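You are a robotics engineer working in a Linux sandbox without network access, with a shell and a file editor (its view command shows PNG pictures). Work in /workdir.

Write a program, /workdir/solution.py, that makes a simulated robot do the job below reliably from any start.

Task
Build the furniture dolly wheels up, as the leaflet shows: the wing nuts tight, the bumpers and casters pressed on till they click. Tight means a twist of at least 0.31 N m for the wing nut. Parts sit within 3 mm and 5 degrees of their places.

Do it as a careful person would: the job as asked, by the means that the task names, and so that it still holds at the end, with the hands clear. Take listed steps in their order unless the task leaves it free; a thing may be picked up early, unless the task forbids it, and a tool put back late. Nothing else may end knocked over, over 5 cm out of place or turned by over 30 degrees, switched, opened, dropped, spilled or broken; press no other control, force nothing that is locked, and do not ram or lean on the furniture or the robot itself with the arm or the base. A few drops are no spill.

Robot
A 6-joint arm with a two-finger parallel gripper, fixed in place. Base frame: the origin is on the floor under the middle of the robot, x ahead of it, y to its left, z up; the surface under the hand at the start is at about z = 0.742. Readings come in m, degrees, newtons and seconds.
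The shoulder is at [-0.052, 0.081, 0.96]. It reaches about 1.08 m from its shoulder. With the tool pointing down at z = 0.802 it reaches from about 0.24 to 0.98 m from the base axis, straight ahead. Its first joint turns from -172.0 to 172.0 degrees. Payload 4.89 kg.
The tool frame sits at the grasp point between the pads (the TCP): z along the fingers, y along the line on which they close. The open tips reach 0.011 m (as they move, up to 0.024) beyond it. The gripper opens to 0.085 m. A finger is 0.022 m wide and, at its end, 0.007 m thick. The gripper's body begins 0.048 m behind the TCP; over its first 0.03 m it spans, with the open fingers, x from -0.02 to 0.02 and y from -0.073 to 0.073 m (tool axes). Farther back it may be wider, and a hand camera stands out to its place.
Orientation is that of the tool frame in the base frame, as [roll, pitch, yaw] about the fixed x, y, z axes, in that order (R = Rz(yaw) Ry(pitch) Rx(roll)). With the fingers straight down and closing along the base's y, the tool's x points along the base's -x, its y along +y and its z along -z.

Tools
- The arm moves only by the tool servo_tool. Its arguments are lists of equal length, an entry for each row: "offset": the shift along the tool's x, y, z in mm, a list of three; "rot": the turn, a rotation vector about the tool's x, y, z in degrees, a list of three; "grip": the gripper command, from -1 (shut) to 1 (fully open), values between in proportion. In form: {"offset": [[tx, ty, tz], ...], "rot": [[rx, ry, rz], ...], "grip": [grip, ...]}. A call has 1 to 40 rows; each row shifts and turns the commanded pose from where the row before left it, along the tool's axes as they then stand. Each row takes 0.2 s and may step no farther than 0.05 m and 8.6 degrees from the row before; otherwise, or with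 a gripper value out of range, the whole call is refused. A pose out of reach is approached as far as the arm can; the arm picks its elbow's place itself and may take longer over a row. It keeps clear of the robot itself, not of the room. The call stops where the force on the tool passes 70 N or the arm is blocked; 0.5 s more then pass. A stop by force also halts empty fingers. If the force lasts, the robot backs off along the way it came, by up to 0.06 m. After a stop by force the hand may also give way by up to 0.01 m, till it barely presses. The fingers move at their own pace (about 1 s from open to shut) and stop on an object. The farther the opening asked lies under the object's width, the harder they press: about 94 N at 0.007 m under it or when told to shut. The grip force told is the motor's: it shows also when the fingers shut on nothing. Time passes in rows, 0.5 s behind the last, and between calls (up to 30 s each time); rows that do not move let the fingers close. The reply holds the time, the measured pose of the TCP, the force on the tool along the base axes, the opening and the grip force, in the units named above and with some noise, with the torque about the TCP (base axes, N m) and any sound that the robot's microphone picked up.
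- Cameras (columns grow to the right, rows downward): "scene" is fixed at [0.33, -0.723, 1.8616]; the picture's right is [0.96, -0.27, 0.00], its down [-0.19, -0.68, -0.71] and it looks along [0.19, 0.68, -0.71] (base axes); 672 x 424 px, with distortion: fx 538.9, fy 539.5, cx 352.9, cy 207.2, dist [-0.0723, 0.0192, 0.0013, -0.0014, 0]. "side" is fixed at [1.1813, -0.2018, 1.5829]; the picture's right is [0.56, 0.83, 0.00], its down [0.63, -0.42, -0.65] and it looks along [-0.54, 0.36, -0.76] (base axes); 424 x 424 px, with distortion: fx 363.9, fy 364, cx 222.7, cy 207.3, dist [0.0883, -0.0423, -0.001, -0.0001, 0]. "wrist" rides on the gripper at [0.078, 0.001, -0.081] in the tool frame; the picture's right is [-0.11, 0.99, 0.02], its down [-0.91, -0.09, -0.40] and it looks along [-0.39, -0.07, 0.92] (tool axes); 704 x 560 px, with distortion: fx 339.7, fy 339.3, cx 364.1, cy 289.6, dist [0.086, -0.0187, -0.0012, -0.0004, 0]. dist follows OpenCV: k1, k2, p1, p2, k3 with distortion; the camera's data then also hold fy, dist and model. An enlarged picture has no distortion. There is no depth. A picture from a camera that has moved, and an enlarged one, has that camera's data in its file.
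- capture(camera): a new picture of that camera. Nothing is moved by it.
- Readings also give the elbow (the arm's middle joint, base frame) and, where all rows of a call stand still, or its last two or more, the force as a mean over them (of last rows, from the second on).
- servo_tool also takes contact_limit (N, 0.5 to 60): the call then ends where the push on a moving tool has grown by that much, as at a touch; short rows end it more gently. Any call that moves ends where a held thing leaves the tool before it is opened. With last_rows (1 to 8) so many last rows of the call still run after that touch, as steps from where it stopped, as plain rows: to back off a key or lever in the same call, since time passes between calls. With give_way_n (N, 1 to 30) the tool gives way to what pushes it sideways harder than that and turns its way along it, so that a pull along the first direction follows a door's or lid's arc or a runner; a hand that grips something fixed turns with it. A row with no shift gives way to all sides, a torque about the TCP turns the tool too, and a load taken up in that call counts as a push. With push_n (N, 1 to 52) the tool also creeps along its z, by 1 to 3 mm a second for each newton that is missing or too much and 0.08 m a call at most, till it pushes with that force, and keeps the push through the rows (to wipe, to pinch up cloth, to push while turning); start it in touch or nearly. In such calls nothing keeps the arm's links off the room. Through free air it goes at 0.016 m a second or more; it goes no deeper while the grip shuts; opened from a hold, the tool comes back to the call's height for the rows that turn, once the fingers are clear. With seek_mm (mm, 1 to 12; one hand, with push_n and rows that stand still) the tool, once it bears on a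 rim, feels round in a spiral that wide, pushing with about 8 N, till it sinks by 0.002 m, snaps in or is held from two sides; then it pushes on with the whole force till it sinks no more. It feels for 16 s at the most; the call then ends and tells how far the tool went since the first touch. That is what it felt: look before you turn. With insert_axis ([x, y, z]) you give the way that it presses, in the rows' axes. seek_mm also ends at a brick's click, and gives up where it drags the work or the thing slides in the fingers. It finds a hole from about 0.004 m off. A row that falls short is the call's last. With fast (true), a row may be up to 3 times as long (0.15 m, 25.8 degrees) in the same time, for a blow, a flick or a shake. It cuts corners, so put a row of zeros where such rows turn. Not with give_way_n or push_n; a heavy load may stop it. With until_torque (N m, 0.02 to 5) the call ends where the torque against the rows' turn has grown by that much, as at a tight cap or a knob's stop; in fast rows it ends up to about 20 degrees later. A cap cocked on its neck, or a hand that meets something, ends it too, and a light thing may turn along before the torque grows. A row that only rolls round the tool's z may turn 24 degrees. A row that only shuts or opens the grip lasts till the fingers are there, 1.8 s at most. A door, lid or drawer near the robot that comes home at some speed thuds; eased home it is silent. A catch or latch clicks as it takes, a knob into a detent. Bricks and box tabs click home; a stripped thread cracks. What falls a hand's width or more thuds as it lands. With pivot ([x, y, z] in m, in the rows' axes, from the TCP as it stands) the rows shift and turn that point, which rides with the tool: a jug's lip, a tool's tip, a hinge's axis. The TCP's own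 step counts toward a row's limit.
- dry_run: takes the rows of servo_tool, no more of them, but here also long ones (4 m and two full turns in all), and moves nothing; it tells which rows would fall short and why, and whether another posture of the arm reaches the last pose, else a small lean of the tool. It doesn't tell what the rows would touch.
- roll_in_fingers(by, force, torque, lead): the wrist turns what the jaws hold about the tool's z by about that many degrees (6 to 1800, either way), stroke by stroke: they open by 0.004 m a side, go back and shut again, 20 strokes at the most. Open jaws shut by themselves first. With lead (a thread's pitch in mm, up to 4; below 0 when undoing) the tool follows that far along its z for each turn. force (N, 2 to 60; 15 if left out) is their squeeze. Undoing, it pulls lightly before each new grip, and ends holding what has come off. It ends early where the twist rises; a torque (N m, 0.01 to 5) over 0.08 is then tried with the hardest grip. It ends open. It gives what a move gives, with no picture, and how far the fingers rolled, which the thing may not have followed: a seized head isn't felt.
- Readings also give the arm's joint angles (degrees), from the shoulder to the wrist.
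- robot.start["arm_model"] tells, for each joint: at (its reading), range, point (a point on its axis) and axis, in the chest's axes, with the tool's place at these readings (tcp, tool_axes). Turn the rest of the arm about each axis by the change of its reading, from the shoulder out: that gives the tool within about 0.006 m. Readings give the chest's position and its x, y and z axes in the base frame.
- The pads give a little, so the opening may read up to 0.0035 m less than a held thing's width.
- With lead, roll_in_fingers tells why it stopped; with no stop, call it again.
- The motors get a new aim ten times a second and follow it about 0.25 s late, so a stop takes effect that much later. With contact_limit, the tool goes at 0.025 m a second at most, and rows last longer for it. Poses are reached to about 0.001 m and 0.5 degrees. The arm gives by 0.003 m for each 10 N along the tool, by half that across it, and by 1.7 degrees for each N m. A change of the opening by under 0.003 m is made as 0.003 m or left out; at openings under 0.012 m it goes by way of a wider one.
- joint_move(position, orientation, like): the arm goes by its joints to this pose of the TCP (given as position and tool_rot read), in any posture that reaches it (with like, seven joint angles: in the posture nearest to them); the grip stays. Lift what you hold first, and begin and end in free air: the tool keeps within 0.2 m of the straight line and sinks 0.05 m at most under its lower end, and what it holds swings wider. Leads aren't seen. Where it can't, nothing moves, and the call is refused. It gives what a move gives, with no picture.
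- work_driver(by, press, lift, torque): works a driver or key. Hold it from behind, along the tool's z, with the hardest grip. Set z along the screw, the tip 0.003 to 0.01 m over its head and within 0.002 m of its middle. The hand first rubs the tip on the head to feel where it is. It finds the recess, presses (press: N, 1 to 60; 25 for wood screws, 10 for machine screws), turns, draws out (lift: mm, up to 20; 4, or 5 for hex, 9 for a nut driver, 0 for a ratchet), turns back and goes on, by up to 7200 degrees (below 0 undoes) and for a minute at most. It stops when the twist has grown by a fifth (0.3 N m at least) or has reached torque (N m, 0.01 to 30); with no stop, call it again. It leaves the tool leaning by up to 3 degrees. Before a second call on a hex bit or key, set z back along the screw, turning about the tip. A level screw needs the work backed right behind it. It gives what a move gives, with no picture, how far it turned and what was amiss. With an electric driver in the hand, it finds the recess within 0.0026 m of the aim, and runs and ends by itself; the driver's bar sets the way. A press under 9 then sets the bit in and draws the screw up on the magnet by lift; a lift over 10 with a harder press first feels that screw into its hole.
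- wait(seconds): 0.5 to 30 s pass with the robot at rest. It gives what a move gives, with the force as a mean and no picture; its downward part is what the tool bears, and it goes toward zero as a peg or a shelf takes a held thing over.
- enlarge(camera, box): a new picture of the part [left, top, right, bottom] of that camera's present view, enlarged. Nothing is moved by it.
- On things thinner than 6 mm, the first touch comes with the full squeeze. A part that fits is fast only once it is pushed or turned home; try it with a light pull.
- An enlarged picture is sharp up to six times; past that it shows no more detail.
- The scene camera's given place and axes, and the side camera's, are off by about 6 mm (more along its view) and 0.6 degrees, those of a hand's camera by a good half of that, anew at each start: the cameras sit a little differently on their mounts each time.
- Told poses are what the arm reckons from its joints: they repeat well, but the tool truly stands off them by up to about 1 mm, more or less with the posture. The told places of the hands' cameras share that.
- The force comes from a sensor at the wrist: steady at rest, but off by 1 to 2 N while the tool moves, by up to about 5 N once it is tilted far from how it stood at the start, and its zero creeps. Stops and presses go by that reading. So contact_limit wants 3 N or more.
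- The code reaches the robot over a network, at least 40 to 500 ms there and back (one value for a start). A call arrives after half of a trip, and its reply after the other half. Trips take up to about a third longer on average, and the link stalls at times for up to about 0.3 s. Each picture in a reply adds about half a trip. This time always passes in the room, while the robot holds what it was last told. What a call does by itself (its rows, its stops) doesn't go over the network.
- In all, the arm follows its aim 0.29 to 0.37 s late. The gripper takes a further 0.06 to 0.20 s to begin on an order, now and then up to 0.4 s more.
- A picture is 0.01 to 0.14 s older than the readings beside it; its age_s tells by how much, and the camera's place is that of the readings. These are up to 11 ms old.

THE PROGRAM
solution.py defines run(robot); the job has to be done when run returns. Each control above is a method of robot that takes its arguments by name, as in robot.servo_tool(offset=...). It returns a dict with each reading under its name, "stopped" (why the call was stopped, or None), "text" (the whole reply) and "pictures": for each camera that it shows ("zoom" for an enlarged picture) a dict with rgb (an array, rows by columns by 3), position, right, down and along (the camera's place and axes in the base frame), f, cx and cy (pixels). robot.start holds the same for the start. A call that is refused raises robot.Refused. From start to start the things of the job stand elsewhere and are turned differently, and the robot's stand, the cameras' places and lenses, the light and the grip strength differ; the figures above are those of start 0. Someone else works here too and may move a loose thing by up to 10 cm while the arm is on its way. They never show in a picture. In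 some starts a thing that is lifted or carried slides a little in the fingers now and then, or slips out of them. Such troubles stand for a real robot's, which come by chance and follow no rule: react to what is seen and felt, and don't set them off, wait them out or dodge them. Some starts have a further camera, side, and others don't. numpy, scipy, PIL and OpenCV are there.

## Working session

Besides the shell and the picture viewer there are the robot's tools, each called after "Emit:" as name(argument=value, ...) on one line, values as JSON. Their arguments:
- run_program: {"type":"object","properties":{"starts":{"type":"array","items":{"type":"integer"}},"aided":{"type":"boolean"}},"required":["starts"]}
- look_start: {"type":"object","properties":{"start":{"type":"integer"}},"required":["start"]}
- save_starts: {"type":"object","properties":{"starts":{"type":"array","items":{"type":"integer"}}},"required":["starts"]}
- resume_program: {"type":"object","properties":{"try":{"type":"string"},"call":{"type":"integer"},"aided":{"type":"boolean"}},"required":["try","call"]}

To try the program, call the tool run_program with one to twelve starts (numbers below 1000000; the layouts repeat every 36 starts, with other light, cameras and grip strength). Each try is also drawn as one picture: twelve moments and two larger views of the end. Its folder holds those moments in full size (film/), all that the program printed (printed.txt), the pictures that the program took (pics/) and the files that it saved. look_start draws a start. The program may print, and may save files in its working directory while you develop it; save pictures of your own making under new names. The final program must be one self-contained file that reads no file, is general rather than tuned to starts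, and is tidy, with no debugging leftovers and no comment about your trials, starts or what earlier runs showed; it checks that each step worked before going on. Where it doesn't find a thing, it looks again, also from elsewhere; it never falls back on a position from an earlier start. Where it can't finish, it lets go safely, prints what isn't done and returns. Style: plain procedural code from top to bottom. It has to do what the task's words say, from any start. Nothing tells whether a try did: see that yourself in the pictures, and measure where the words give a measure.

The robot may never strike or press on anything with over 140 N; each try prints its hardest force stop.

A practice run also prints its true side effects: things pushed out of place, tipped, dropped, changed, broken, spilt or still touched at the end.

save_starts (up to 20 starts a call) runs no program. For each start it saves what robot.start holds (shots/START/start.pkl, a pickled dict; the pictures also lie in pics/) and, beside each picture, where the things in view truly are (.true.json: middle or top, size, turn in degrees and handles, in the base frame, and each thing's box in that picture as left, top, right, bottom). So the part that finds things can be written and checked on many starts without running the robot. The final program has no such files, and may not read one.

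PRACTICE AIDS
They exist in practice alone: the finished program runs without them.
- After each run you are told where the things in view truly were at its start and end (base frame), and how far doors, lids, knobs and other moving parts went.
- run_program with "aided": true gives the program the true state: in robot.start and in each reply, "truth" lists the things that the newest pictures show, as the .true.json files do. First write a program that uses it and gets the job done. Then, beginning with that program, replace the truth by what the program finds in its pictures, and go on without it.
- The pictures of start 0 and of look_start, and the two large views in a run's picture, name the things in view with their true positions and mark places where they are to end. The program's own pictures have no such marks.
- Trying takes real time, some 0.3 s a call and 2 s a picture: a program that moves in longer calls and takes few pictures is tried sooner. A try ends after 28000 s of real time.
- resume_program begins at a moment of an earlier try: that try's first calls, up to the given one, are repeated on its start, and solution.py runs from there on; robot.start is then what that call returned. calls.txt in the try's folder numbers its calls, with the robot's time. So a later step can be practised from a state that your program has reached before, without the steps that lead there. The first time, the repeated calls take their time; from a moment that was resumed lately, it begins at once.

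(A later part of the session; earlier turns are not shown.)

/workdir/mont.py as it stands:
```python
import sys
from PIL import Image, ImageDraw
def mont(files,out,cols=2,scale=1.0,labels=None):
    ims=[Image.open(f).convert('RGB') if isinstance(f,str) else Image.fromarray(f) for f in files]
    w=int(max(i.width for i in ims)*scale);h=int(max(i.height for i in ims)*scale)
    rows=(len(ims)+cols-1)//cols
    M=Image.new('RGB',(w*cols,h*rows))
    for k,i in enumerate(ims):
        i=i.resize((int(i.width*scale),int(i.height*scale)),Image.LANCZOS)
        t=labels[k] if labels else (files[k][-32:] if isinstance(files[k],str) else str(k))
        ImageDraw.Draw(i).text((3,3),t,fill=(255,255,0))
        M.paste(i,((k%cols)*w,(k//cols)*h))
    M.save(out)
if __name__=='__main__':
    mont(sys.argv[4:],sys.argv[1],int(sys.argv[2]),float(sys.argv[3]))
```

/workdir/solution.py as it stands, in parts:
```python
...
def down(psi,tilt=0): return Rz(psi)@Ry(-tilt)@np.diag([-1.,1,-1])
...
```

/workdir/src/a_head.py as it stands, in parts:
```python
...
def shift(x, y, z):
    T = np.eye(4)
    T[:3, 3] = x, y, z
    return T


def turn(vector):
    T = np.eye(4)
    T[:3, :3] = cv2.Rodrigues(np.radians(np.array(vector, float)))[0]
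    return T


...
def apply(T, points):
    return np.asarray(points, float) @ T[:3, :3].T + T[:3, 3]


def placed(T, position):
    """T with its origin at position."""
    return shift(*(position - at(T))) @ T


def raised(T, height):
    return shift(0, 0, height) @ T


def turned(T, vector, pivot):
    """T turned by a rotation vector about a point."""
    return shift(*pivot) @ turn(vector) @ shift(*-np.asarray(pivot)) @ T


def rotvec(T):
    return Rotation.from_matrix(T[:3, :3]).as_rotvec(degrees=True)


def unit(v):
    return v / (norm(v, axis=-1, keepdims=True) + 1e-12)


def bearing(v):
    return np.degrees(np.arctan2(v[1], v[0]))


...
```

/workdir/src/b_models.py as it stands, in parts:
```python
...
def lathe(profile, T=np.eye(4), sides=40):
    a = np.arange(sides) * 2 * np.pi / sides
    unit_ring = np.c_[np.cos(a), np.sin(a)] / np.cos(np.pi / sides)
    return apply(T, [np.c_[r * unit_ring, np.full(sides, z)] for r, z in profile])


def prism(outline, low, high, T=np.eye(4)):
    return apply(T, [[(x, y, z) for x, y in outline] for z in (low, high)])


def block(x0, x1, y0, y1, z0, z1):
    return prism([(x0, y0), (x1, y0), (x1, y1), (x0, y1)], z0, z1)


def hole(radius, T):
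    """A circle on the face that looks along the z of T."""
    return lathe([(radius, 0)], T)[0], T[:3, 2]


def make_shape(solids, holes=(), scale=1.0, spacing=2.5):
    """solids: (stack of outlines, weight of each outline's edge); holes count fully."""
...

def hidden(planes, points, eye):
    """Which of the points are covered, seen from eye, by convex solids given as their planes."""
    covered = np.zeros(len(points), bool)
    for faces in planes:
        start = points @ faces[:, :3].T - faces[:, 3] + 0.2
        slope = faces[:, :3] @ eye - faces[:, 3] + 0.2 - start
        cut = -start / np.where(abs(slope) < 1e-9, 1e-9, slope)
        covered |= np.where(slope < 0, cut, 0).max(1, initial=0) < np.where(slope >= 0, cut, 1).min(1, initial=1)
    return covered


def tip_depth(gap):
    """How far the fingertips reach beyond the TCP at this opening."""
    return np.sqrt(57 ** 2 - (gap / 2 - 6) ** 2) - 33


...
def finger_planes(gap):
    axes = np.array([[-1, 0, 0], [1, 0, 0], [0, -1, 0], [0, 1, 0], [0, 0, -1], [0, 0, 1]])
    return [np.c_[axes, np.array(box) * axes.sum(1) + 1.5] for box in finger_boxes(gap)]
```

View /workdir/v/a.png

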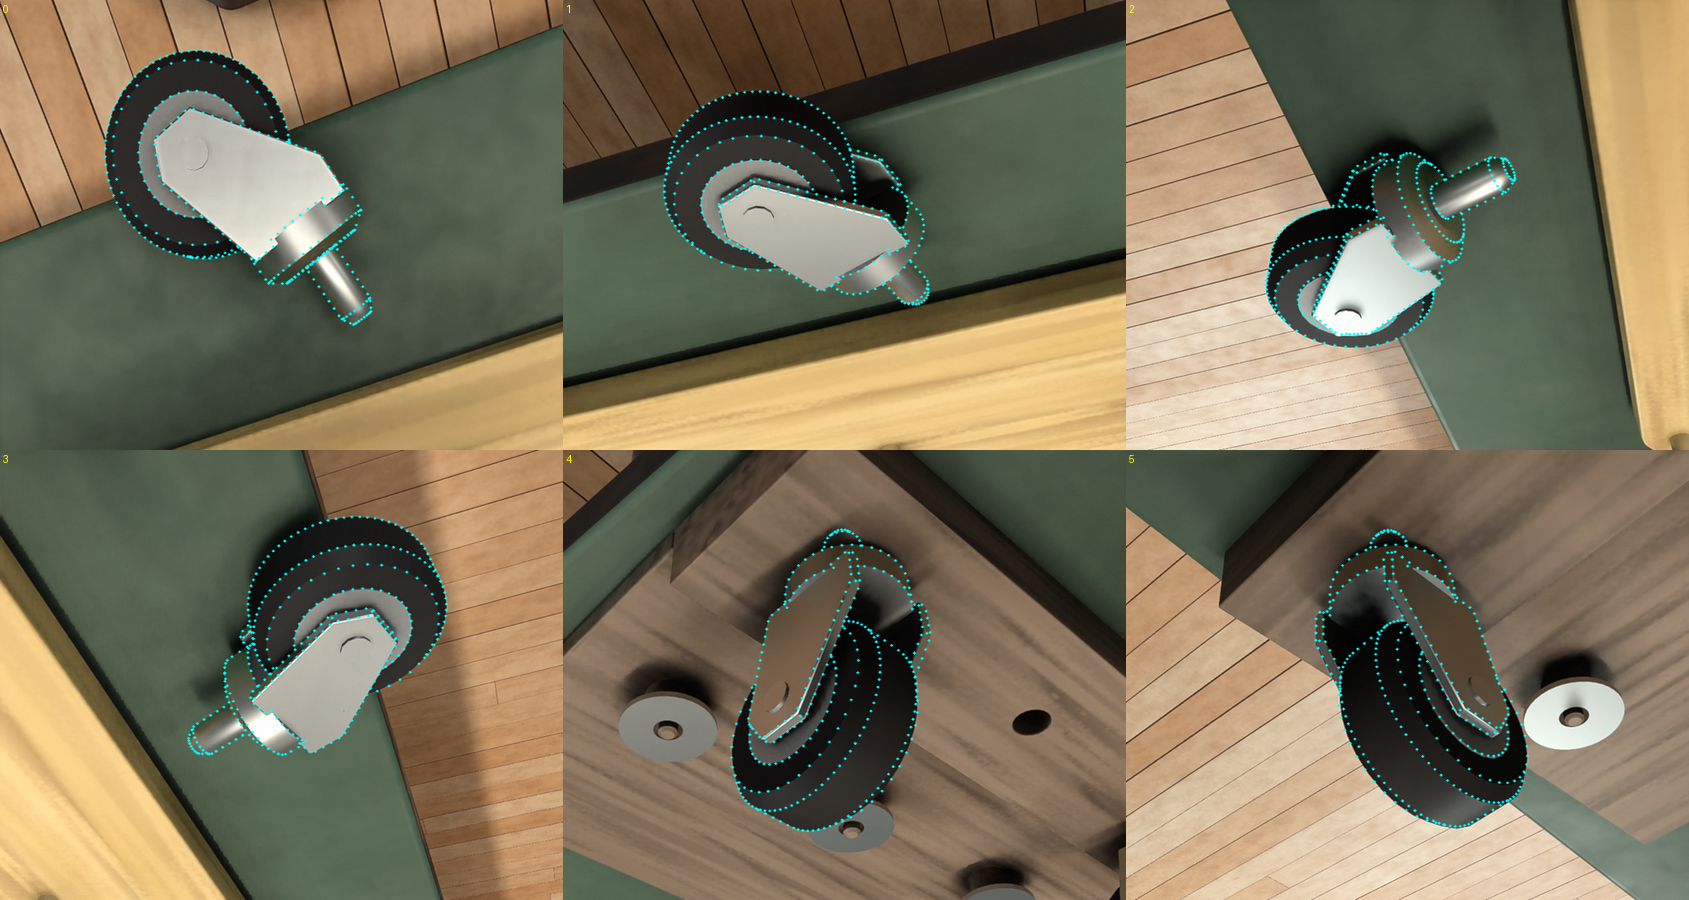

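```bash
cd /workdir/src && python3 - <<'E'
s=open('b_models.py').read()
s=s.replace('''def hidden(planes''','''CORNERS = ((1, 1), (-1, 1), (-1, -1), (1, -1))
PIN, BOLT, SOCKET = (176, 111), (48, 62), 128     # places on the deck and along a batten
DECK_TOP, BATTEN_TOP, SOCKET_TOP, WASHER_TOP = 18, 42, 44, 44
PIN_TOP, BOLT_TOP, STEM = 32.3, 55.5, 21
AXLE = (12, 0, 40)
PIN_PROFILE = [(4, DECK_TOP), (4, PIN_TOP - 2.5), (2.3, PIN_TOP)]
BOLT_PROFILE = [(4, DECK_TOP), (4, BOLT_TOP - 1.5), (2.75, BOLT_TOP)]


def deck_shape(scale):
    rim = [(173 * sx + 16.9 * np.cos(a), 108 * sy + 16.9 * np.sin(a))
           for k, (sx, sy) in enumerate(CORNERS) for a in np.radians(np.arange(0, 91, 15) + 90 * k)]
    posts = [(lathe(profile, shift(x * sx, y * sy, 0), 16), (0, 0.3, 1))
             for (x, y), profile in ((PIN, PIN_PROFILE), (BOLT, BOLT_PROFILE)) for sx, sy in CORNERS]
    return make_shape([(prism(rim, 0, DECK_TOP - 0.2), (0.1, 0.5))] + posts, scale=scale, spacing=6)


def build_shapes(scale):
    """All parts of the kit keep their proportions; scale is the size of this one."""
    def add(name, solids, holes=(), spacing=2.5):
        shapes[name] = make_shape(solids, holes, scale, spacing)

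    shapes["deck"] = deck_shape(scale)
    add("pin", [(lathe(PIN_PROFILE, shift(0, 0, -DECK_TOP), 24), (0.3, 0.3, 1))], spacing=1)
    add("bolt", [(lathe([(4, 46)] + BOLT_PROFILE[1:], shift(0, 0, -BATTEN_TOP), 24), (0, 0.4, 1))], spacing=1)
    add("bumper", [(lathe([(20, 0), (22, 3), (22, 13), (20, 16)]), (0.2, 0.3, 0.7, 1))],
        [hole(4.3, shift(0, 0, 16)), hole(4.3, rx(180))])
    add("washer", [(lathe([(15, 0), (15, 2)]), (0.3, 1))], [hole(4.5, shift(0, 0, 2))])
    wing = [(7, 2), (17, 7), (21, 16), (18.8, 22), (13, 21.2), (7, 11.5)]
    add("nut", [(lathe([(9.5, 0), (8, 12)]), (0.3, 1))]
        + [(prism(wing, -1.75, 1.75, rz(a) @ rx(90)), 0.6) for a in (0, 180)],
        [hole(4.27, shift(0, 0, 12)), hole(4.27, rx(180))], 1.5)
    ends = [shift(side * SOCKET, 0, 26) for side in (1, -1)]
    flange = [(12.85, -2), (12, 0)]
    add("socket", [(lathe(flange), (0.3, 1))], [hole(7.25, np.eye(4))])
    add("batten", [(block(-150, 150, -20, 20, 0, 23.9), (0.3, 1))] + [(lathe(flange, T), (0.3, 1)) for T in ends],
        [hole(4.6, shift(side * BOLT[0], 0, 24)) for side in (1, -1)] + [hole(7.25, T) for T in ends], 4)
    fork = [(6.3, 48.7), (-13.8, 20.2), (-13.8, 9.5), (14.9, 9.5), (22.9, 40.1), (18, 48.7)]
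    head = [(lathe([(11.8, 0), (16, 3.1), (16, 11.2)]), 0.5),
            (lathe([(21.9, -9.7), (24.9, -5.9), (24.9, 5.9), (21.9, 9.7)], shift(*AXLE) @ rx(90)), 1)]
    head += [(prism(fork, side * 11, side * 13.8, rx(90)), (0.4, 1)) for side in (1, -1)]
    hubs = [hole(15, shift(*AXLE) @ rx(a) @ shift(0, 0, 9.7)) for a in (90, -90)]
    add("caster", head + [(lathe([(3.1, -STEM), (4.95, 3 - STEM), (4.95, 0)], sides=20), (1, 0.5, 0.5))], hubs)
    add("caster head", head, hubs)


def hidden(planes''')
open('b_models.py','w').write(s)
E
cat > d_arm.py <<'E'

# ---------------------------------------------------------------- the arm

HAND_DOWN = np.diag([-1.0, 1.0, -1.0, 1.0])
OPEN = 85.0


def hand(position, heading, tilt=0.0):
    """Tool pose whose camera looks along heading, the fingers swung that way by tilt from straight down."""
    return shift(*position) @ rz(heading) @ ry(-tilt) @ HAND_DOWN


def read_arm_model(start):
    """Link lengths, from the axes of the joints."""
    model = start["arm_model"]
    point, axis = np.array(model["point"]) * 1000, np.array(model["axis"])

    def link(a, b):
        return norm(np.cross(point[b] - point[a], axis[1]))

    wrist = point[5] + axis[1] * ((point[6] - point[5]) @ axis[1])
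    wrist = wrist + axis[5] * ((point[6] - wrist) @ axis[5])
    arm.update(base=np.array(start["chest position"]) * 1000 + [point[0][0], point[0][1], point[1][2]],
               upper=link(1, 3), fore=link(3, 4), aside=(wrist - point[0]) @ axis[1],
               neck=norm(np.cross(wrist - point[4], axis[1])), hand=norm(np.array(model["tcp"]) * 1000 - wrist))


def posture(T):
    """Base turn and the three wrist angles for a tool pose, and the forearm's end (out, up) from the shoulder."""
    z = T[:3, 2]
    wrist = at(T) - arm["hand"] * z - arm["base"]
    swing = np.arctan2(wrist[1], wrist[0]) - np.arcsin(min(1, arm["aside"] / norm(wrist[:2])))
    out, left = np.array([np.cos(swing), np.sin(swing), 0]), np.array([-np.sin(swing), np.cos(swing), 0])
    back = unit(z[2] * out - (z @ out) * UP)
    end = wrist + arm["neck"] * back
    angles = swing, np.arctan2(-back[2], -back @ out), np.arcsin(z @ left), np.arctan2(-back @ T[:3, 1], back @ T[:3, 0])
    return np.degrees(angles), np.array([end @ out, end[2]])


def in_reach(T, spare=8):
    (_, pitch, side, roll), end = posture(T)
    return bool(abs(roll) < 170 and abs(side) < 72 and abs(pitch) < 100 and end[0] > 130
                and norm(end) < arm["upper"] + arm["fore"] - spare)


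def path(A, B, step=45.0, twist=7.5):
    """Poses from A to B on a straight line; the wrist angles blend, so none runs past its end."""
    first, last = posture(A)[0], posture(B)[0]
    count = max(1, int(np.ceil(norm(at(B) - at(A)) / step)))
    while True:
        poses = [A]
        for share in np.arange(1, count + 1) / count:
            swing, pitch, side, roll = first + share * (last - first)
            poses.append(shift(*(at(A) + share * (at(B) - at(A)))) @ rz(swing) @ ry(-pitch) @ rx(side) @ rz(-roll)
                         @ HAND_DOWN)
        widest = max(norm(rotvec(inv(a) @ b)) for a, b in zip(poses, poses[1:]))
        if widest <= twist:
            return poses[1:]
        count = max(count + 1, int(count * widest / twist))


def note(reply):
    T = shift(*np.array(reply["position"]) * 1000)
    T[:3, :3] = Rotation.from_euler("xyz", reply["tool_rot"], degrees=True).as_matrix()
    arm.update(T=T, gap=reply["finger_gap"] * 1000, force=np.array(reply["force"]))
    return reply


def follow_aim(travel, disturbed):
    """Rows add to the commanded pose, which the readings only scatter round: keep a running estimate of it."""
    off, twist = at(arm["T"]) - at(arm["aim"]), rotvec(arm["T"] @ inv(arm["aim"]))
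    if disturbed or norm(off) > 2.5 or norm(twist) > 1.2:
        arm.update(aim=arm["T"], doubt=np.ones(2))
        return
    doubt = arm["doubt"] + [0.05 + arm["doubt"][1] * (travel / 150) ** 2, 0.02]
    arm["doubt"] = gain = doubt / (doubt + 1)
    arm["aim"] = shift(*gain[0] * off) @ turned(arm["aim"], gain[1] * twist, at(arm["aim"]))


def send(poses, openings=None, **options):
    """Runs the tool through poses, a row each; openings are in mm."""
    openings = openings or [arm["opening"]] * len(poses)
    for k in range(0, len(poses), 40):
        chain = [arm["aim"]] + poses[k:k + 40]
        steps = [inv(a) @ b for a, b in zip(chain, chain[1:])]
        reply = note(arm["robot"].servo_tool(
            offset=[at(s).round(3).tolist() for s in steps], rot=[rotvec(s).round(4).tolist() for s in steps],
            grip=[float(np.clip(2 * o / OPEN - 1, -1, 1)) for o in openings[k:k + 40]], **options))
        arm.update(aim=chain[-1], opening=openings[k:k + 40][-1])
        follow_aim(norm(at(chain[-1]) - at(chain[0])), reply["stopped"] or "push_n" in options)
        if reply["stopped"]:
            break
    return reply


def go(*targets, step=45.0, rest=1, **options):
    poses = [arm["aim"]]
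    for T in targets:
        poses += path(poses[-1], T, step)
    return send(poses[1:] + poses[-1:] * rest, **options)


def set_fingers(opening):
    return send([arm["aim"]], [min(opening, OPEN)])


def told_pose(picture):
    T = shift(*np.array(picture["position"]) * 1000)
    T[:3, :3] = Rotation.from_matrix(np.c_[picture["right"], picture["down"], picture["along"]]).as_matrix()
    return T


def look(points=None, margin=0.0):
    """A view from the hand camera: all of it, or enlarged round the points with a margin in mm."""
    lens = arm["lens"]
    size = np.array(lens["rgb"].shape[1::-1])
    low, high = np.zeros(2), size
    if points is not None:
        q = apply(inv(arm["T"] @ arm["mount"] @ arm["eye_fix"]), np.atleast_2d(points))
        depth = np.maximum(q[:, 2:], 20)
        uv, pad = lens["f"] * q[:, :2] / depth + [lens["cx"], lens["cy"]], lens["f"] * margin / depth
        low, high = np.clip((uv - pad).min(0), 0, size), np.clip((uv + pad).max(0), 0, size)
        half = size / 2 * np.clip(((high - low) / size).max(), 1 / 6, 1)
        middle = np.clip((low + high) / 2, half, size - half)
        low, high = middle - half, middle + half
    picture = arm["robot"].enlarge(camera="wrist", box=[int(round(v)) for v in (*low, *high)])["pictures"]["zoom"]
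    told = told_pose(picture)
    tool = told @ inv(arm["mount"])
    return dict(rgb=picture["rgb"], f=picture["f"], centre=np.array([picture["cx"], picture["cy"]]) - 0.5,
                told=told, tool=tool, blurs={}, screens=[(finger_planes(arm["gap"]), tool)])


def wake(robot):
    arm.clear()
    arm.update(robot=robot, eye_fix=np.eye(4), doubt=np.ones(2))
    note(robot.start)
    read_arm_model(robot.start)
    lens = robot.start["pictures"].get("wrist") or robot.capture(camera="wrist")["pictures"]["wrist"]
    arm.update(aim=arm["T"], opening=OPEN, lens=lens, mount=inv(arm["T"]) @ told_pose(lens))

E
cd .. && cat > exp/x0.py <<'E'
import pickle
np.set_printoptions(precision=2,suppress=True,linewidth=160)
s=1.0335; Z=741.55
DECK=shift(560.61,297.05,Z)@rz(-55.96)
def setup(robot):
    if 'arm_model' not in robot.start: robot.start['arm_model']=pickle.load(open('/workdir/shots/0/start.pkl','rb'))['arm_model']
    wake(robot); arm['eye_fix']=shift(0.69,-0.57,-2.82)@turn([0.205,-0.094,-0.186]); build_shapes(s)
STD=('clock','position','tool_rot','force','wrist_torque','finger_gap','gripper_force','joint angles','elbow','joints allow','chest','mean force')
def say(tag,r):
    ex=[l for l in r['text'].split('\n') if not l.startswith(STD)]
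    print(tag,r['clock'],at(arm['T']),r['tool_rot'],'F',r['force'],'M',r['wrist_torque'],'gap',r['finger_gap'],r['gripper_force'],'|',r['stopped'],ex)
def dk(x,y,z): return DECK@shift(x*s,y*s,z*s)
def take(G,w,close):
    go(placed(arm['aim'],np.r_[at(arm['aim'])[:2],900]),placed(G,np.r_[at(G)[:2],900])); set_fingers(w); go(raised(G,20)); say('down',go(G,contact_limit=10)); say('grip',set_fingers(close))
def inhand(name,H,slack=(3,1,3,1,5,5)):
    v=look(apply(arm['T']@H,shapes[name]['cloud']),5)
    T,sc=fit(shapes[name],v['tool']@H,[v],slack,2,v['tool']); H2=inv(v['tool'])@T
    print('inhand',name,at(H2)-at(H),rotvec(H2@inv(H)),round(sc,2)); return H2
def seen(name,T0,slack=(3,3,0,0,0,0),held=None):
    v=look(apply(T0,shapes[name]['cloud']),5)
    if held: v['screens'].append((shapes[held[0]]['planes'],v['tool']@held[1]))
    T,sc=fit(shapes[name],T0,[v],slack,2); print('seen',name,at(T)-at(T0),rotvec(T@inv(T0)),round(sc,2)); return T
def over(G,h): return go(placed(arm['aim'],np.r_[at(arm['aim'])[:2],890]),placed(G,np.r_[at(G)[:2],890]),raised(G,h),rest=2)
E
cat > exp/e4.py <<'E'
def run(robot):
    setup(robot); print({k:arm[k] for k in ('base','upper','fore','aside','neck','hand')})
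    P=shift(242.21,634.94,Z)@rz(60); G=hand(at(P)+[0,0,tip_depth(45)+3],60)
    take(G,60,0); H=inv(arm['T'])@P; go(raised(G,60),rest=2); H=inhand('bumper',H,(3,1,3,1,5,0))
    Q=placed(P,at(dk(-176,-111,18))); over(Q@inv(H),50); Q=seen('pin',Q,held=('bumper',H)); H=inhand('bumper',H,(3,1,3,1,5,0))
    G=placed(G,at(Q)-G[:3,:3]@at(H)); print('seat',at(G)); say('near',go(raised(G,18)))
    say('touch',go(raised(G,-2),step=2,contact_limit=6))
    for f in (10,20,30,40,50): say('push%d'%f,send([arm['aim']]*4,push_n=f))
    say('open',set_fingers(60)); say('up',go(raised(G,30),rest=2)); seen('bumper',Q,(3,3,3,0,0,0))
    P=shift(402.88,500.31,Z)@rz(29.5); G=hand(at(P)+[0,0,tip_depth(41)+5],29.5)
    take(G,56,0); H=inv(arm['T'])@P; go(raised(G,100),rest=2); H=inhand('batten',H,(3,1,3,1,3,1))
    Q=dk(0,-62,18); over(Q@inv(H),90); H=inhand('batten',H,(3,1,3,1,3,1))
    G=Q@inv(H); print('seat',at(G)); say('near',go(raised(G,42)))
    say('touch',go(raised(G,-2),step=3,contact_limit=8))
    say('open',set_fingers(56)); say('up',go(raised(G,80),rest=2)); seen('batten',Q,(3,3,3,1,1,1))
    P=shift(694.47,-26.12,762.15)@rz(35); G=hand(at(P)+[0,0,tip_depth(31)-4],35)
    take(G,42,27); H=inv(arm['T'])@P; go(raised(G,100),rest=2); H=inhand('washer',H,(3,1,3,5,5,0))
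    Q=placed(P,at(dk(48,-62,42))); over(Q@inv(H),45); Q=seen('bolt',Q,held=('washer',H)); H=inhand('washer',H,(3,1,3,5,5,0))
    G=placed(G,at(Q)-G[:3,:3]@at(H)); print('seat',at(G)); say('near',go(raised(G,18)))
    say('touch',go(raised(G,5),step=2,contact_limit=5))
    say('open',set_fingers(42)); say('up',go(raised(G,30),rest=2)); seen('washer',Q,(3,3,3,5,5,0))
    P=shift(700.87,-191.85,Z)@rz(83.8); G=hand(at(P)+[0,0,tip_depth(19)+3],83.8)
    take(G,32,0); H=inv(arm['T'])@P; go(raised(G,100),rest=2); H=inhand('nut',H,(3,1,3,5,5,5))
    Q=placed(P,at(dk(48,-62,44))); over(Q@inv(H),45); Q=raised(seen('bolt',raised(Q,-2*s),held=('nut',H)),2*s); H=inhand('nut',H,(3,1,3,5,5,5))
    G=Q@inv(H); print('seat',at(G)); say('near',go(raised(G,16)))
    say('touch',go(raised(G,5),step=1,contact_limit=4))
    for k in range(4):
        A=arm['aim']; say('turn',send([turned(A,[0,0,-7.5*i],at(Q)) for i in range(1,7)],push_n=5,until_torque=0.3))
    say('open',set_fingers(56)); say('up',go(raised(arm['aim'],10),rest=2)); seen('nut',raised(Q,10),(3,3,3,5,5,10))
E
cat src/[a-d]_*.py exp/x0.py exp/e4.py > solution.py
```

```text
(no output)
```

Emit:
run_program(starts=[0])

```text
start 0: the program ran to its end; ended at 119 s after 68 calls; force stops 0; side effects: none; picture: runs/007_start0/film.png
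truly, at the start (base frame, m): caster batten middle [0.403, 0.501, 0.755], turned 30.0 degrees; caster batten middle [0.353, 0.588, 0.755], turned 35.0 degrees; washer middle [0.632, -0.079, 0.764], turned -31.0 degrees; washer middle [0.695, -0.026, 0.764], turned 135.0 degrees; washer middle [0.761, 0.028, 0.764], turned 120.0 degrees; washer middle [0.822, 0.08, 0.764], turned -45.0 degrees; corner bumper middle [0.243, 0.635, 0.75], turned 12.0 degrees; wing nut middle [0.701, -0.192, 0.753], turned 83.0 degrees; caster middle [0.583, -0.02, 0.781], turned -50.0 degrees; corner bumper middle [0.379, 0.713, 0.75], turned -139.0 degrees; wing nut middle [0.962, -0.05, 0.753], turned -158.0 degrees; caster middle [0.426, 0.166, 0.758], turned -37.0 degrees; corner bumper middle [0.596, 0.783, 0.75], turned 166.0 degrees; wing nut middle [0.856, -0.152, 0.753], turned 111.0 degrees; caster middle [0.711, 0.086, 0.781], turned -50.0 degrees; corner bumper middle [0.698, 0.479, 0.75], turned 132.0 degrees
truly, at the end (base frame, m): caster batten middle [0.507, 0.261, 0.774], turned -56.0 degrees; caster batten middle [0.353, 0.588, 0.755], turned 35.0 degrees; washer middle [0.632, -0.079, 0.764], turned -31.0 degrees; washer middle [0.536, 0.22, 0.786], turned 137.0 degrees; washer middle [0.76, 0.028, 0.764], turned 120.0 degrees; washer middle [0.822, 0.08, 0.764], turned -45.0 degrees; corner bumper middle [0.363, 0.385, 0.769], turned 12.0 degrees; wing nut middle [0.535, 0.221, 0.805], turned -96.0 degrees; caster middle [0.583, -0.02, 0.781], turned -50.0 degrees; corner bumper middle [0.379, 0.713, 0.75], turned -139.0 degrees; wing nut middle [0.962, -0.05, 0.753], turned -158.0 degrees; caster middle [0.426, 0.166, 0.758], turned -37.0 degrees; corner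 bumper middle [0.596, 0.783, 0.75], turned 166.0 degrees; wing nut middle [0.856, -0.152, 0.753], turned 111.0 degrees; caster middle [0.711, 0.086, 0.781], turned -50.0 degrees; corner bumper middle [0.698, 0.479, 0.75], turned 132.0 degrees
.1, -145.1] F [0.8, 0.2, 0.7] M [0.01, 0.05, 0.0] gap 0.0304 25.9 | None []
inhand washer [ 0.74 -0.3   0.07] [0.08 0.25 0.  ] 1.0
seen bolt [-0.24  0.29  0.  ] [ 0. -0.  0.] 0.94
inhand washer [ 0.11  0.   -0.13] [ 0.02  0.12 -0.  ] 1.0
seat [535.35 220.52 804.55]
near 79.1 [535.5 220.  822. ] [179.9, 0.3, -145.1] F [-0.2, 0.0, 0.3] M [0.0, 0.0, 0.01] gap 0.0304 25.6 | None []
touch 81.6 [535.6 220.2 810. ] [-179.8, -0.1, -145.1] F [0.5, 1.2, 0.5] M [0.04, 0.03, 0.01] gap 0.0304 26.3 | None []
open 83.1 [535.6 220.1 809.9] [-179.8, -0.1, -145.1] F [0.1, 0.1, 1.0] M [0.0, 0.02, 0.01] gap 0.0422 0.0 | None []
up 84.5 [535.5 220.  834.3] [-179.8, -0.1, -145.1] F [0.4, -0.6, 0.2] M [0.08, 0.08, -0.01] gap 0.0422 0.1 | None []
seen washer [ 0.15 -0.36 -0.26] [-0.12  0.03  0.  ] 0.9
down 93.5 [ 701.6 -191.7  768.6] [-179.9, 0.1, -96.4] F [0.1, 0.1, 0.9] M [-0.01, 0.02, 0.02] gap 0.0323 0.1 | None []
grip 95.4 [ 701.6 -191.7  768.6] [-179.9, 0.1, -96.4] F [0.1, -0.1, 0.9] M [0.02, 0.01, 0.01] gap 0.0182 93.7 | None []
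inhand nut [ 0.2  -0.89 -0.26] [1.02 0.36 0.69] 0.96
seen bolt [-0.01  0.04  0.  ] [ 0. -0.  0.] 1.0
inhand nut [ 0.17  0.12 -0.13] [-0.62  0.25 -0.34] 0.98
seat [535.42 220.41 813.69]
near 103.7 [535.  220.  829.6] [179.9, 0.7, -95.9] F [-0.7, -0.5, 0.4] M [0.07, -0.09, 0.01] gap 0.0182 93.4 | None []
touch 106.5 [535.4 220.3 821.2] [179.9, 0.6, -95.9] F [-1.4, 0.0, -0.6] M [0.02, -0.11, -0.01] gap 0.0182 93.8 | stopped in row 10: the force on the tool changed by as much as was asked; the commanded pose now lies on the row's line, as far along as the tool got ["stopped in row 10: the force on the tool changed by as much as was asked; the commanded pose now lies on the row's line, as far along as the tool got"]
turn 108.7 [535.1 220.5 821. ] [179.9, 0.6, -140.9] F [-2.6, -0.7, 5.0] M [0.03, 0.02, 0.03] gap 0.0182 93.8 | None []
turn 110.9 [535.1 220.7 820.9] [179.9, 0.5, 174.0] F [-5.1, 0.3, 5.4] M [0.04, 0.04, 0.04] gap 0.0182 93.6 | None []
turn 112.9 [535.1 221.  820.6] [180.0, 0.3, 128.9] F [-7.1, 1.5, 6.4] M [0.03, 0.06, 0.03] gap 0.0182 93.4 | None []
turn 115.0 [535.4 221.  820.5] [180.0, 0.2, 84.1] F [-7.4, 1.0, 6.3] M [0.09, -0.07, 0.04] gap 0.0182 94.1 | None []
open 117.1 [535.3 221.  820.5] [180.0, 0.2, 84.1] F [0.0, -0.8, 0.5] M [0.1, 0.01, 0.01] gap 0.0557 0.0 | None []
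up 118.6 [537.4 220.4 828.9] [180.0, 0.2, 84.1] F [0.0, 0.7, 0.5] M [-0.1, 0.02, -0.01] gap 0.0557 0.0 | None []
seen nut [ 0.3   0.08 -1.31] [ 0.37 -0.76 -0.69] 0.47
```

```bash
cd /workdir && head -52 runs/007_start0/printed.txt; python3 mont.py v/a.png 4 0.6 runs/007_start0/pics/*zoom.png; tail -3 runs/007_start0/calls.txt
```

```text
{'base': array([ 59.9,   0.1, 960.2]), 'upper': np.float64(424.95318283527007), 'fore': np.float64(391.9513851144934), 'aside': np.float64(133.93097526958525), 'neck': np.float64(99.95004546796913), 'hand': np.float64(242.11008935120614)}
down 8.3 [242.9 634.8 766.1] [-179.8, 0.3, -120.2] F [-0.4, -1.0, 1.2] M [0.14, -0.06, 0.01] gap 0.0605 0.0 | None []
grip 10.8 [242.9 634.8 766.3] [-179.8, 0.3, -120.0] F [-0.6, -1.4, 1.0] M [0.2, -0.07, 0.01] gap 0.0451 88.6 | None []
inhand bumper [-0.34 -0.68  0.43] [0.07 0.2  0.  ] 0.95
seen pin [-1.08  0.19 -0.  ] [0. 0. 0.] 0.68
inhand bumper [-0.05 -0.01  0.03] [ 0.03 -0.1  -0.  ] 0.96
seat [362.69 383.68 785.36]
near 18.7 [363.  384.5 803.1] [-179.8, 0.1, -119.9] F [-0.1, -0.6, 0.5] M [0.08, -0.01, 0.01] gap 0.0451 88.8 | None []
touch 21.6 [362.8 384.3 786.3] [-179.8, 0.1, -119.9] F [0.1, -0.2, 0.6] M [0.03, 0.02, 0.02] gap 0.0451 89.5 | stopped in row 11: the force on the tool changed by as much as was asked; the commanded pose now lies on the row's line, as far along as the tool got ["stopped in row 11: the force on the tool changed by as much as was asked; the commanded pose now lies on the row's line, as far along as the tool got"]
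push10 23.4 [363.1 384.3 786.2] [-179.8, 0.2, -119.9] F [-1.5, -1.8, 8.5] M [0.05, 0.03, 0.02] gap 0.0451 88.6 | None []
push20 25.2 [363.1 384.3 786.1] [-179.7, 0.2, -119.9] F [-3.2, -3.0, 19.1] M [-0.01, 0.1, 0.02] gap 0.0451 89.7 | None []
push30 26.9 [363.2 384.  785.1] [-179.8, 0.2, -119.9] F [-5.8, -5.4, 27.9] M [-0.03, 0.12, 0.01] gap 0.0451 88.8 | None ['heard: snap']
push40 28.5 [363.2 384.  785.1] [-179.8, 0.2, -119.9] F [-7.5, -5.9, 40.7] M [-0.09, 0.19, 0.01] gap 0.0451 89.5 | None []
push50 30.2 [363.2 384.  785.1] [-179.8, 0.3, -119.9] F [-9.5, -7.6, 51.2] M [-0.1, 0.23, 0.0] gap 0.0451 89.8 | None []
open 32.5 [363.4 384.5 785. ] [-179.8, 0.2, -120.0] F [-0.2, -0.6, 0.9] M [0.08, -0.03, 0.01] gap 0.0595 0.0 | None []
up 33.9 [363.1 383.4 797.1] [179.9, -0.3, -120.0] F [-0.5, 0.3, -0.7] M [-0.05, -0.07, -0.01] gap 0.0602 0.0 | None []
seen bumper [ 0.31  0.89 -0.7 ] [-0.  0.  0.] 0.99
down 42.3 [403.  500.  768.6] [-180.0, 0.2, -150.4] F [0.1, -0.6, 1.1] M [0.08, 0.01, 0.01] gap 0.056 0.2 | None []
grip 44.2 [402.9 500.  768.9] [-180.0, 0.2, -150.4] F [-2.6, -2.4, 1.1] M [0.74, -0.91, -0.01] gap 0.0416 90.2 | None []
inhand batten [-0.39 -0.26  0.71] [ 0.02 -0.09  0.03] 1.0
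inhand batten [ 0.06  0.07 -0.19] [0.04 0.19 0.08] 0.99
seat [507.12 261.54 788.02]
near 52.5 [507.4 261.9 830.3] [-179.9, 0.2, 124.1] F [-0.5, -0.5, -0.7] M [0.08, -0.05, -0.01] gap 0.0416 88.9 | None []
touch 56.7 [507.1 261.7 787.5] [-179.9, 0.3, 124.1] F [0.1, 0.0, -0.1] M [-0.15, -0.02, -0.05] gap 0.0416 89.1 | None []
open 58.2 [507.1 261.7 786.5] [-179.9, 0.2, 124.1] F [0.1, -0.1, 0.0] M [0.0, 0.01, 0.01] gap 0.0563 0.0 | None []
up 59.8 [507.2 261.3 868.2] [-179.9, 0.2, 124.1] F [0.0, -1.0, 0.6] M [0.15, 0.01, -0.01] gap 0.0563 0.0 | None []
seen batten [-0.25 -0.05  0.15] [0.34 0.23 0.02] 0.88
down 69.1 [694.5 -25.8 781.5] [179.9, -0.1, -145.1] F [0.6, 0.3, 0.4] M [-0.03, 0.1, 0.0] gap 0.0422 0.2 | None []
grip 71.4 [694.3 -26.7 781.8] [179.9, -0.1, -145.1] F [0.8, 0.2, 0.7] M [0.01, 0.05, 0.0] gap 0.0304 25.9 | None []
inhand washer [ 0.74 -0.3   0.07] [0.08 0.25 0.  ] 1.0
seen bolt [-0.24  0.29  0.  ] [ 0. -0.  0.] 0.94
inhand washer [ 0.11  0.   -0.13] [ 0.02  0.12 -0.  ] 1.0
seat [535.35 220.52 804.55]
near 79.1 [535.5 220.  822. ] [179.9, 0.3, -145.1] F [-0.2, 0.0, 0.3] M [0.0, 0.0, 0.01] gap 0.0304 25.6 | None []
touch 81.6 [535.6 220.2 810. ] [-179.8, -0.1, -145.1] F [0.5, 1.2, 0.5] M [0.04, 0.03, 0.01] gap 0.0304 26.3 | None []
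open 83.1 [535.6 220.1 809.9] [-179.8, -0.1, -145.1] F [0.1, 0.1, 1.0] M [0.0, 0.02, 0.01] gap 0.0422 0.0 | None []
up 84.5 [535.5 220.  834.3] [-179.8, -0.1, -145.1] F [0.4, -0.6, 0.2] M [0.08, 0.08, -0.01] gap 0.0422 0.1 | None []
seen washer [ 0.15 -0.36 -0.26] [-0.12  0.03  0.  ] 0.9
down 93.5 [ 701.6 -191.7  768.6] [-179.9, 0.1, -96.4] F [0.1, 0.1, 0.9] M [-0.01, 0.02, 0.02] gap 0.0323 0.1 | None []
grip 95.4 [ 701.6 -191.7  768.6] [-179.9, 0.1, -96.4] F [0.1, -0.1, 0.9] M [0.02, 0.01, 0.01] gap 0.0182 93.7 | None []
inhand nut [ 0.2  -0.89 -0.26] [1.02 0.36 0.69] 0.96
seen bolt [-0.01  0.04  0.  ] [ 0. -0.  0.] 1.0
inhand nut [ 0.17  0.12 -0.13] [-0.62  0.25 -0.34] 0.98
seat [535.42 220.41 813.69]
near 103.7 [535.  220.  829.6] [179.9, 0.7, -95.9] F [-0.7, -0.5, 0.4] M [0.07, -0.09, 0.01] gap 0.0182 93.4 | None []
touch 106.5 [535.4 220.3 821.2] [179.9, 0.6, -95.9] F [-1.4, 0.0, -0.6] M [0.02, -0.11, -0.01] gap 0.0182 93.8 | stopped in row 10: the force on the tool changed by as much as was asked; the commanded pose now lies on the row's line, as far along as the tool got ["stopped in row 10: the force on the tool changed by as much as was asked; the commanded pose now lies on the row's line, as far along as the tool got"]
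turn 108.7 [535.1 220.5 821. ] [179.9, 0.6, -140.9] F [-2.6, -0.7, 5.0] M [0.03, 0.02, 0.03] gap 0.0182 93.8 | None []
turn 110.9 [535.1 220.7 820.9] [179.9, 0.5, 174.0] F [-5.1, 0.3, 5.4] M [0.04, 0.04, 0.04] gap 0.0182 93.6 | None []
turn 112.9 [535.1 221.  820.6] [180.0, 0.3, 128.9] F [-7.1, 1.5, 6.4] M [0.03, 0.06, 0.03] gap 0.0182 93.4 | None []
turn 115.0 [535.4 221.  820.5] [180.0, 0.2, 84.1] F [-7.4, 1.0, 6.3] M [0.09, -0.07, 0.04] gap 0.0182 94.1 | None []
open 117.1 [535.3 221.  820.5] [180.0, 0.2, 84.1] F [0.0, -0.8, 0.5] M [0.1, 0.01, 0.01] gap 0.0557 0.0 | None []
up 118.6 [537.4 220.4 828.9] [180.0, 0.2, 84.1] F [0.0, 0.7, 0.5] M [-0.1, 0.02, -0.01] gap 0.0557 0.0 | None []
66 117.1 s servo_tool
67 118.6 s servo_tool
68 118.8 s enlarge
```

View /workdir/v/a.png

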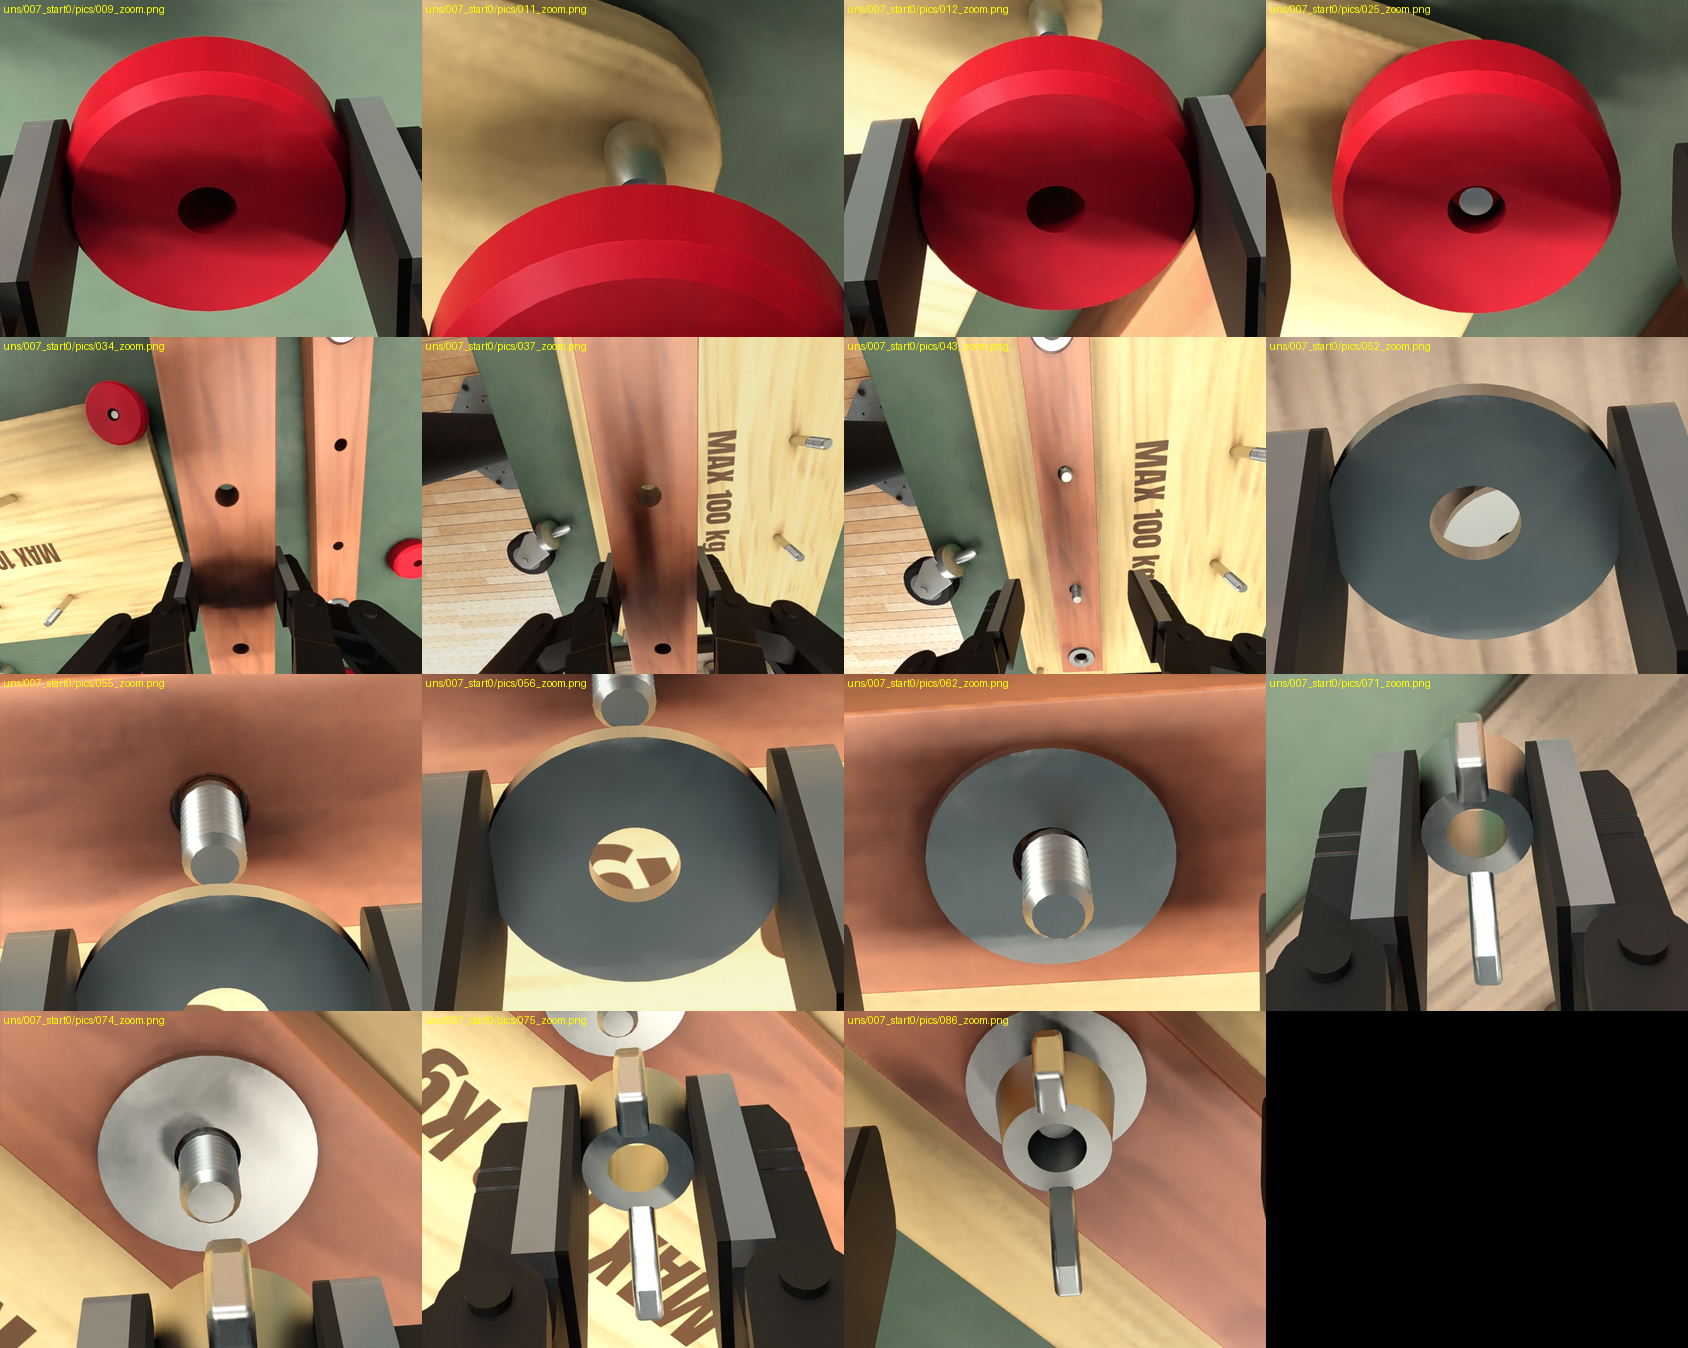

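```bash
cd /workdir && cat > exp/e5.py <<'E'
def ext(P,half,cam='scene'):
    c=pickle.load(open('/workdir/shots/0/start.pkl','rb'))['pictures'][cam]; q=np.array([c['right'],c['down'],c['along']])@(np.array(P)/1000-c['position'])
    u=c['cx']+c['f']*q[0]/q[2]; v=c['cy']+c['f']*q[1]/q[2]; h=c['f']*half/1000/q[2]; H,W=c['rgb'].shape[:2]
    arm['robot'].enlarge(camera=cam,box=[int(max(0,u-h*W/H)),int(max(0,v-h)),int(min(W,u+h*W/H)),int(min(H,v+h))])
def run(robot):
    setup(robot); arm['opening']=56
    c=np.array([535.4,220.5,820.6]); psi=110
    G=hand(c,264-180+0.0); go(G)
    for k in range(16):
        A=hand(c,84); r=send([A,A],[30,12]); 
        if k<2: say('shut',r)
        r=send([turned(A,[0,0,-22.5*i],at(A)) for i in range(1,9)],push_n=3,until_torque=0.2); say('turn',r)
        if r['stopped']: break
        c[2]=at(arm['T'])[2]; B=hand(c,84-180)
        r=send([arm['aim'],B]+[turned(B,[0,0,22.5*i],at(B)) for i in range(1,9)],[56]*10)
        if k<2: say('back',r)
    for k in range(6):
        A=arm['aim']; r=send([turned(A,[0,0,-1*i],at(A)) for i in (1,2,3,3,3)]); say('more',r)
        if abs(r['wrist_torque'][2])>0.8: break
    set_fingers(56); go(raised(arm['T'],30),rest=2)
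    P=shift(580.68,-17.85,766.3)@rz(-50.3); G=hand(apply(P,[4,0,18+tip_depth(28)]),-50.3)
    take(G,44,0); H=inv(arm['T'])@P; say('lift',go(raised(G,70),rest=2)); H=inhand('caster',H,(3,1,3,1,5,1))
    Q=dk(128,-62,44); over(Q@inv(H),50); Q=seen('socket',Q,held=('caster',H)); H=inhand('caster',H,(3,1,3,1,5,1))
    G=Q@inv(H); print('seat',at(G)); say('near',go(raised(G,25)))
    say('touch',go(raised(G,-2),step=2,contact_limit=6))
    for f in (10,20,30,40,50):
        r=send([arm['aim']]*4,push_n=f); say('push%d'%f,r)
        if 'heard' in r['text']: break
    say('open',set_fingers(44)); say('up',go(raised(G,60),rest=2)); seen('caster head',Q,(3,3,3,3,3,3))
    P=shift(431.22,179.27,758.96); P[:3,:3]=Rotation.from_euler('xyz',[94.3,-1.56,-37.73],degrees=True).as_matrix()
    psi=bearing(-P[:3,2]); W=apply(P,np.array(AXLE)*s)
    G=hand(W,psi,20)@shift(0,0,-tip_depth(52)+8)
    take(G,68,0); H=inv(arm['T'])@P; say('lift',go(raised(G,70),rest=2)); H=inhand('caster',H,(3,1,3,5,5,5))
    for t in (50,90):
        say('tilt',go(hand([520,420,900],bearing([520,420])-130,t),rest=3)); inhand('caster',H,(3,1,3,5,5,5)); ext(at(arm['T']),80); ext(at(arm['T']),100,'side')
    go(raised(G,70)); go(raised(G,0.5),contact_limit=5); set_fingers(68); go(raised(G,70),rest=2); seen('caster',P,(3,3,3,3,3,3))
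E
sed -i "s/if not l.startswith(STD)\]/if not l.startswith(STD) and l!=r['stopped']]/" exp/x0.py
cat src/[a-d]_*.py exp/x0.py exp/e5.py > solution.py
```

```text
(no output)
```

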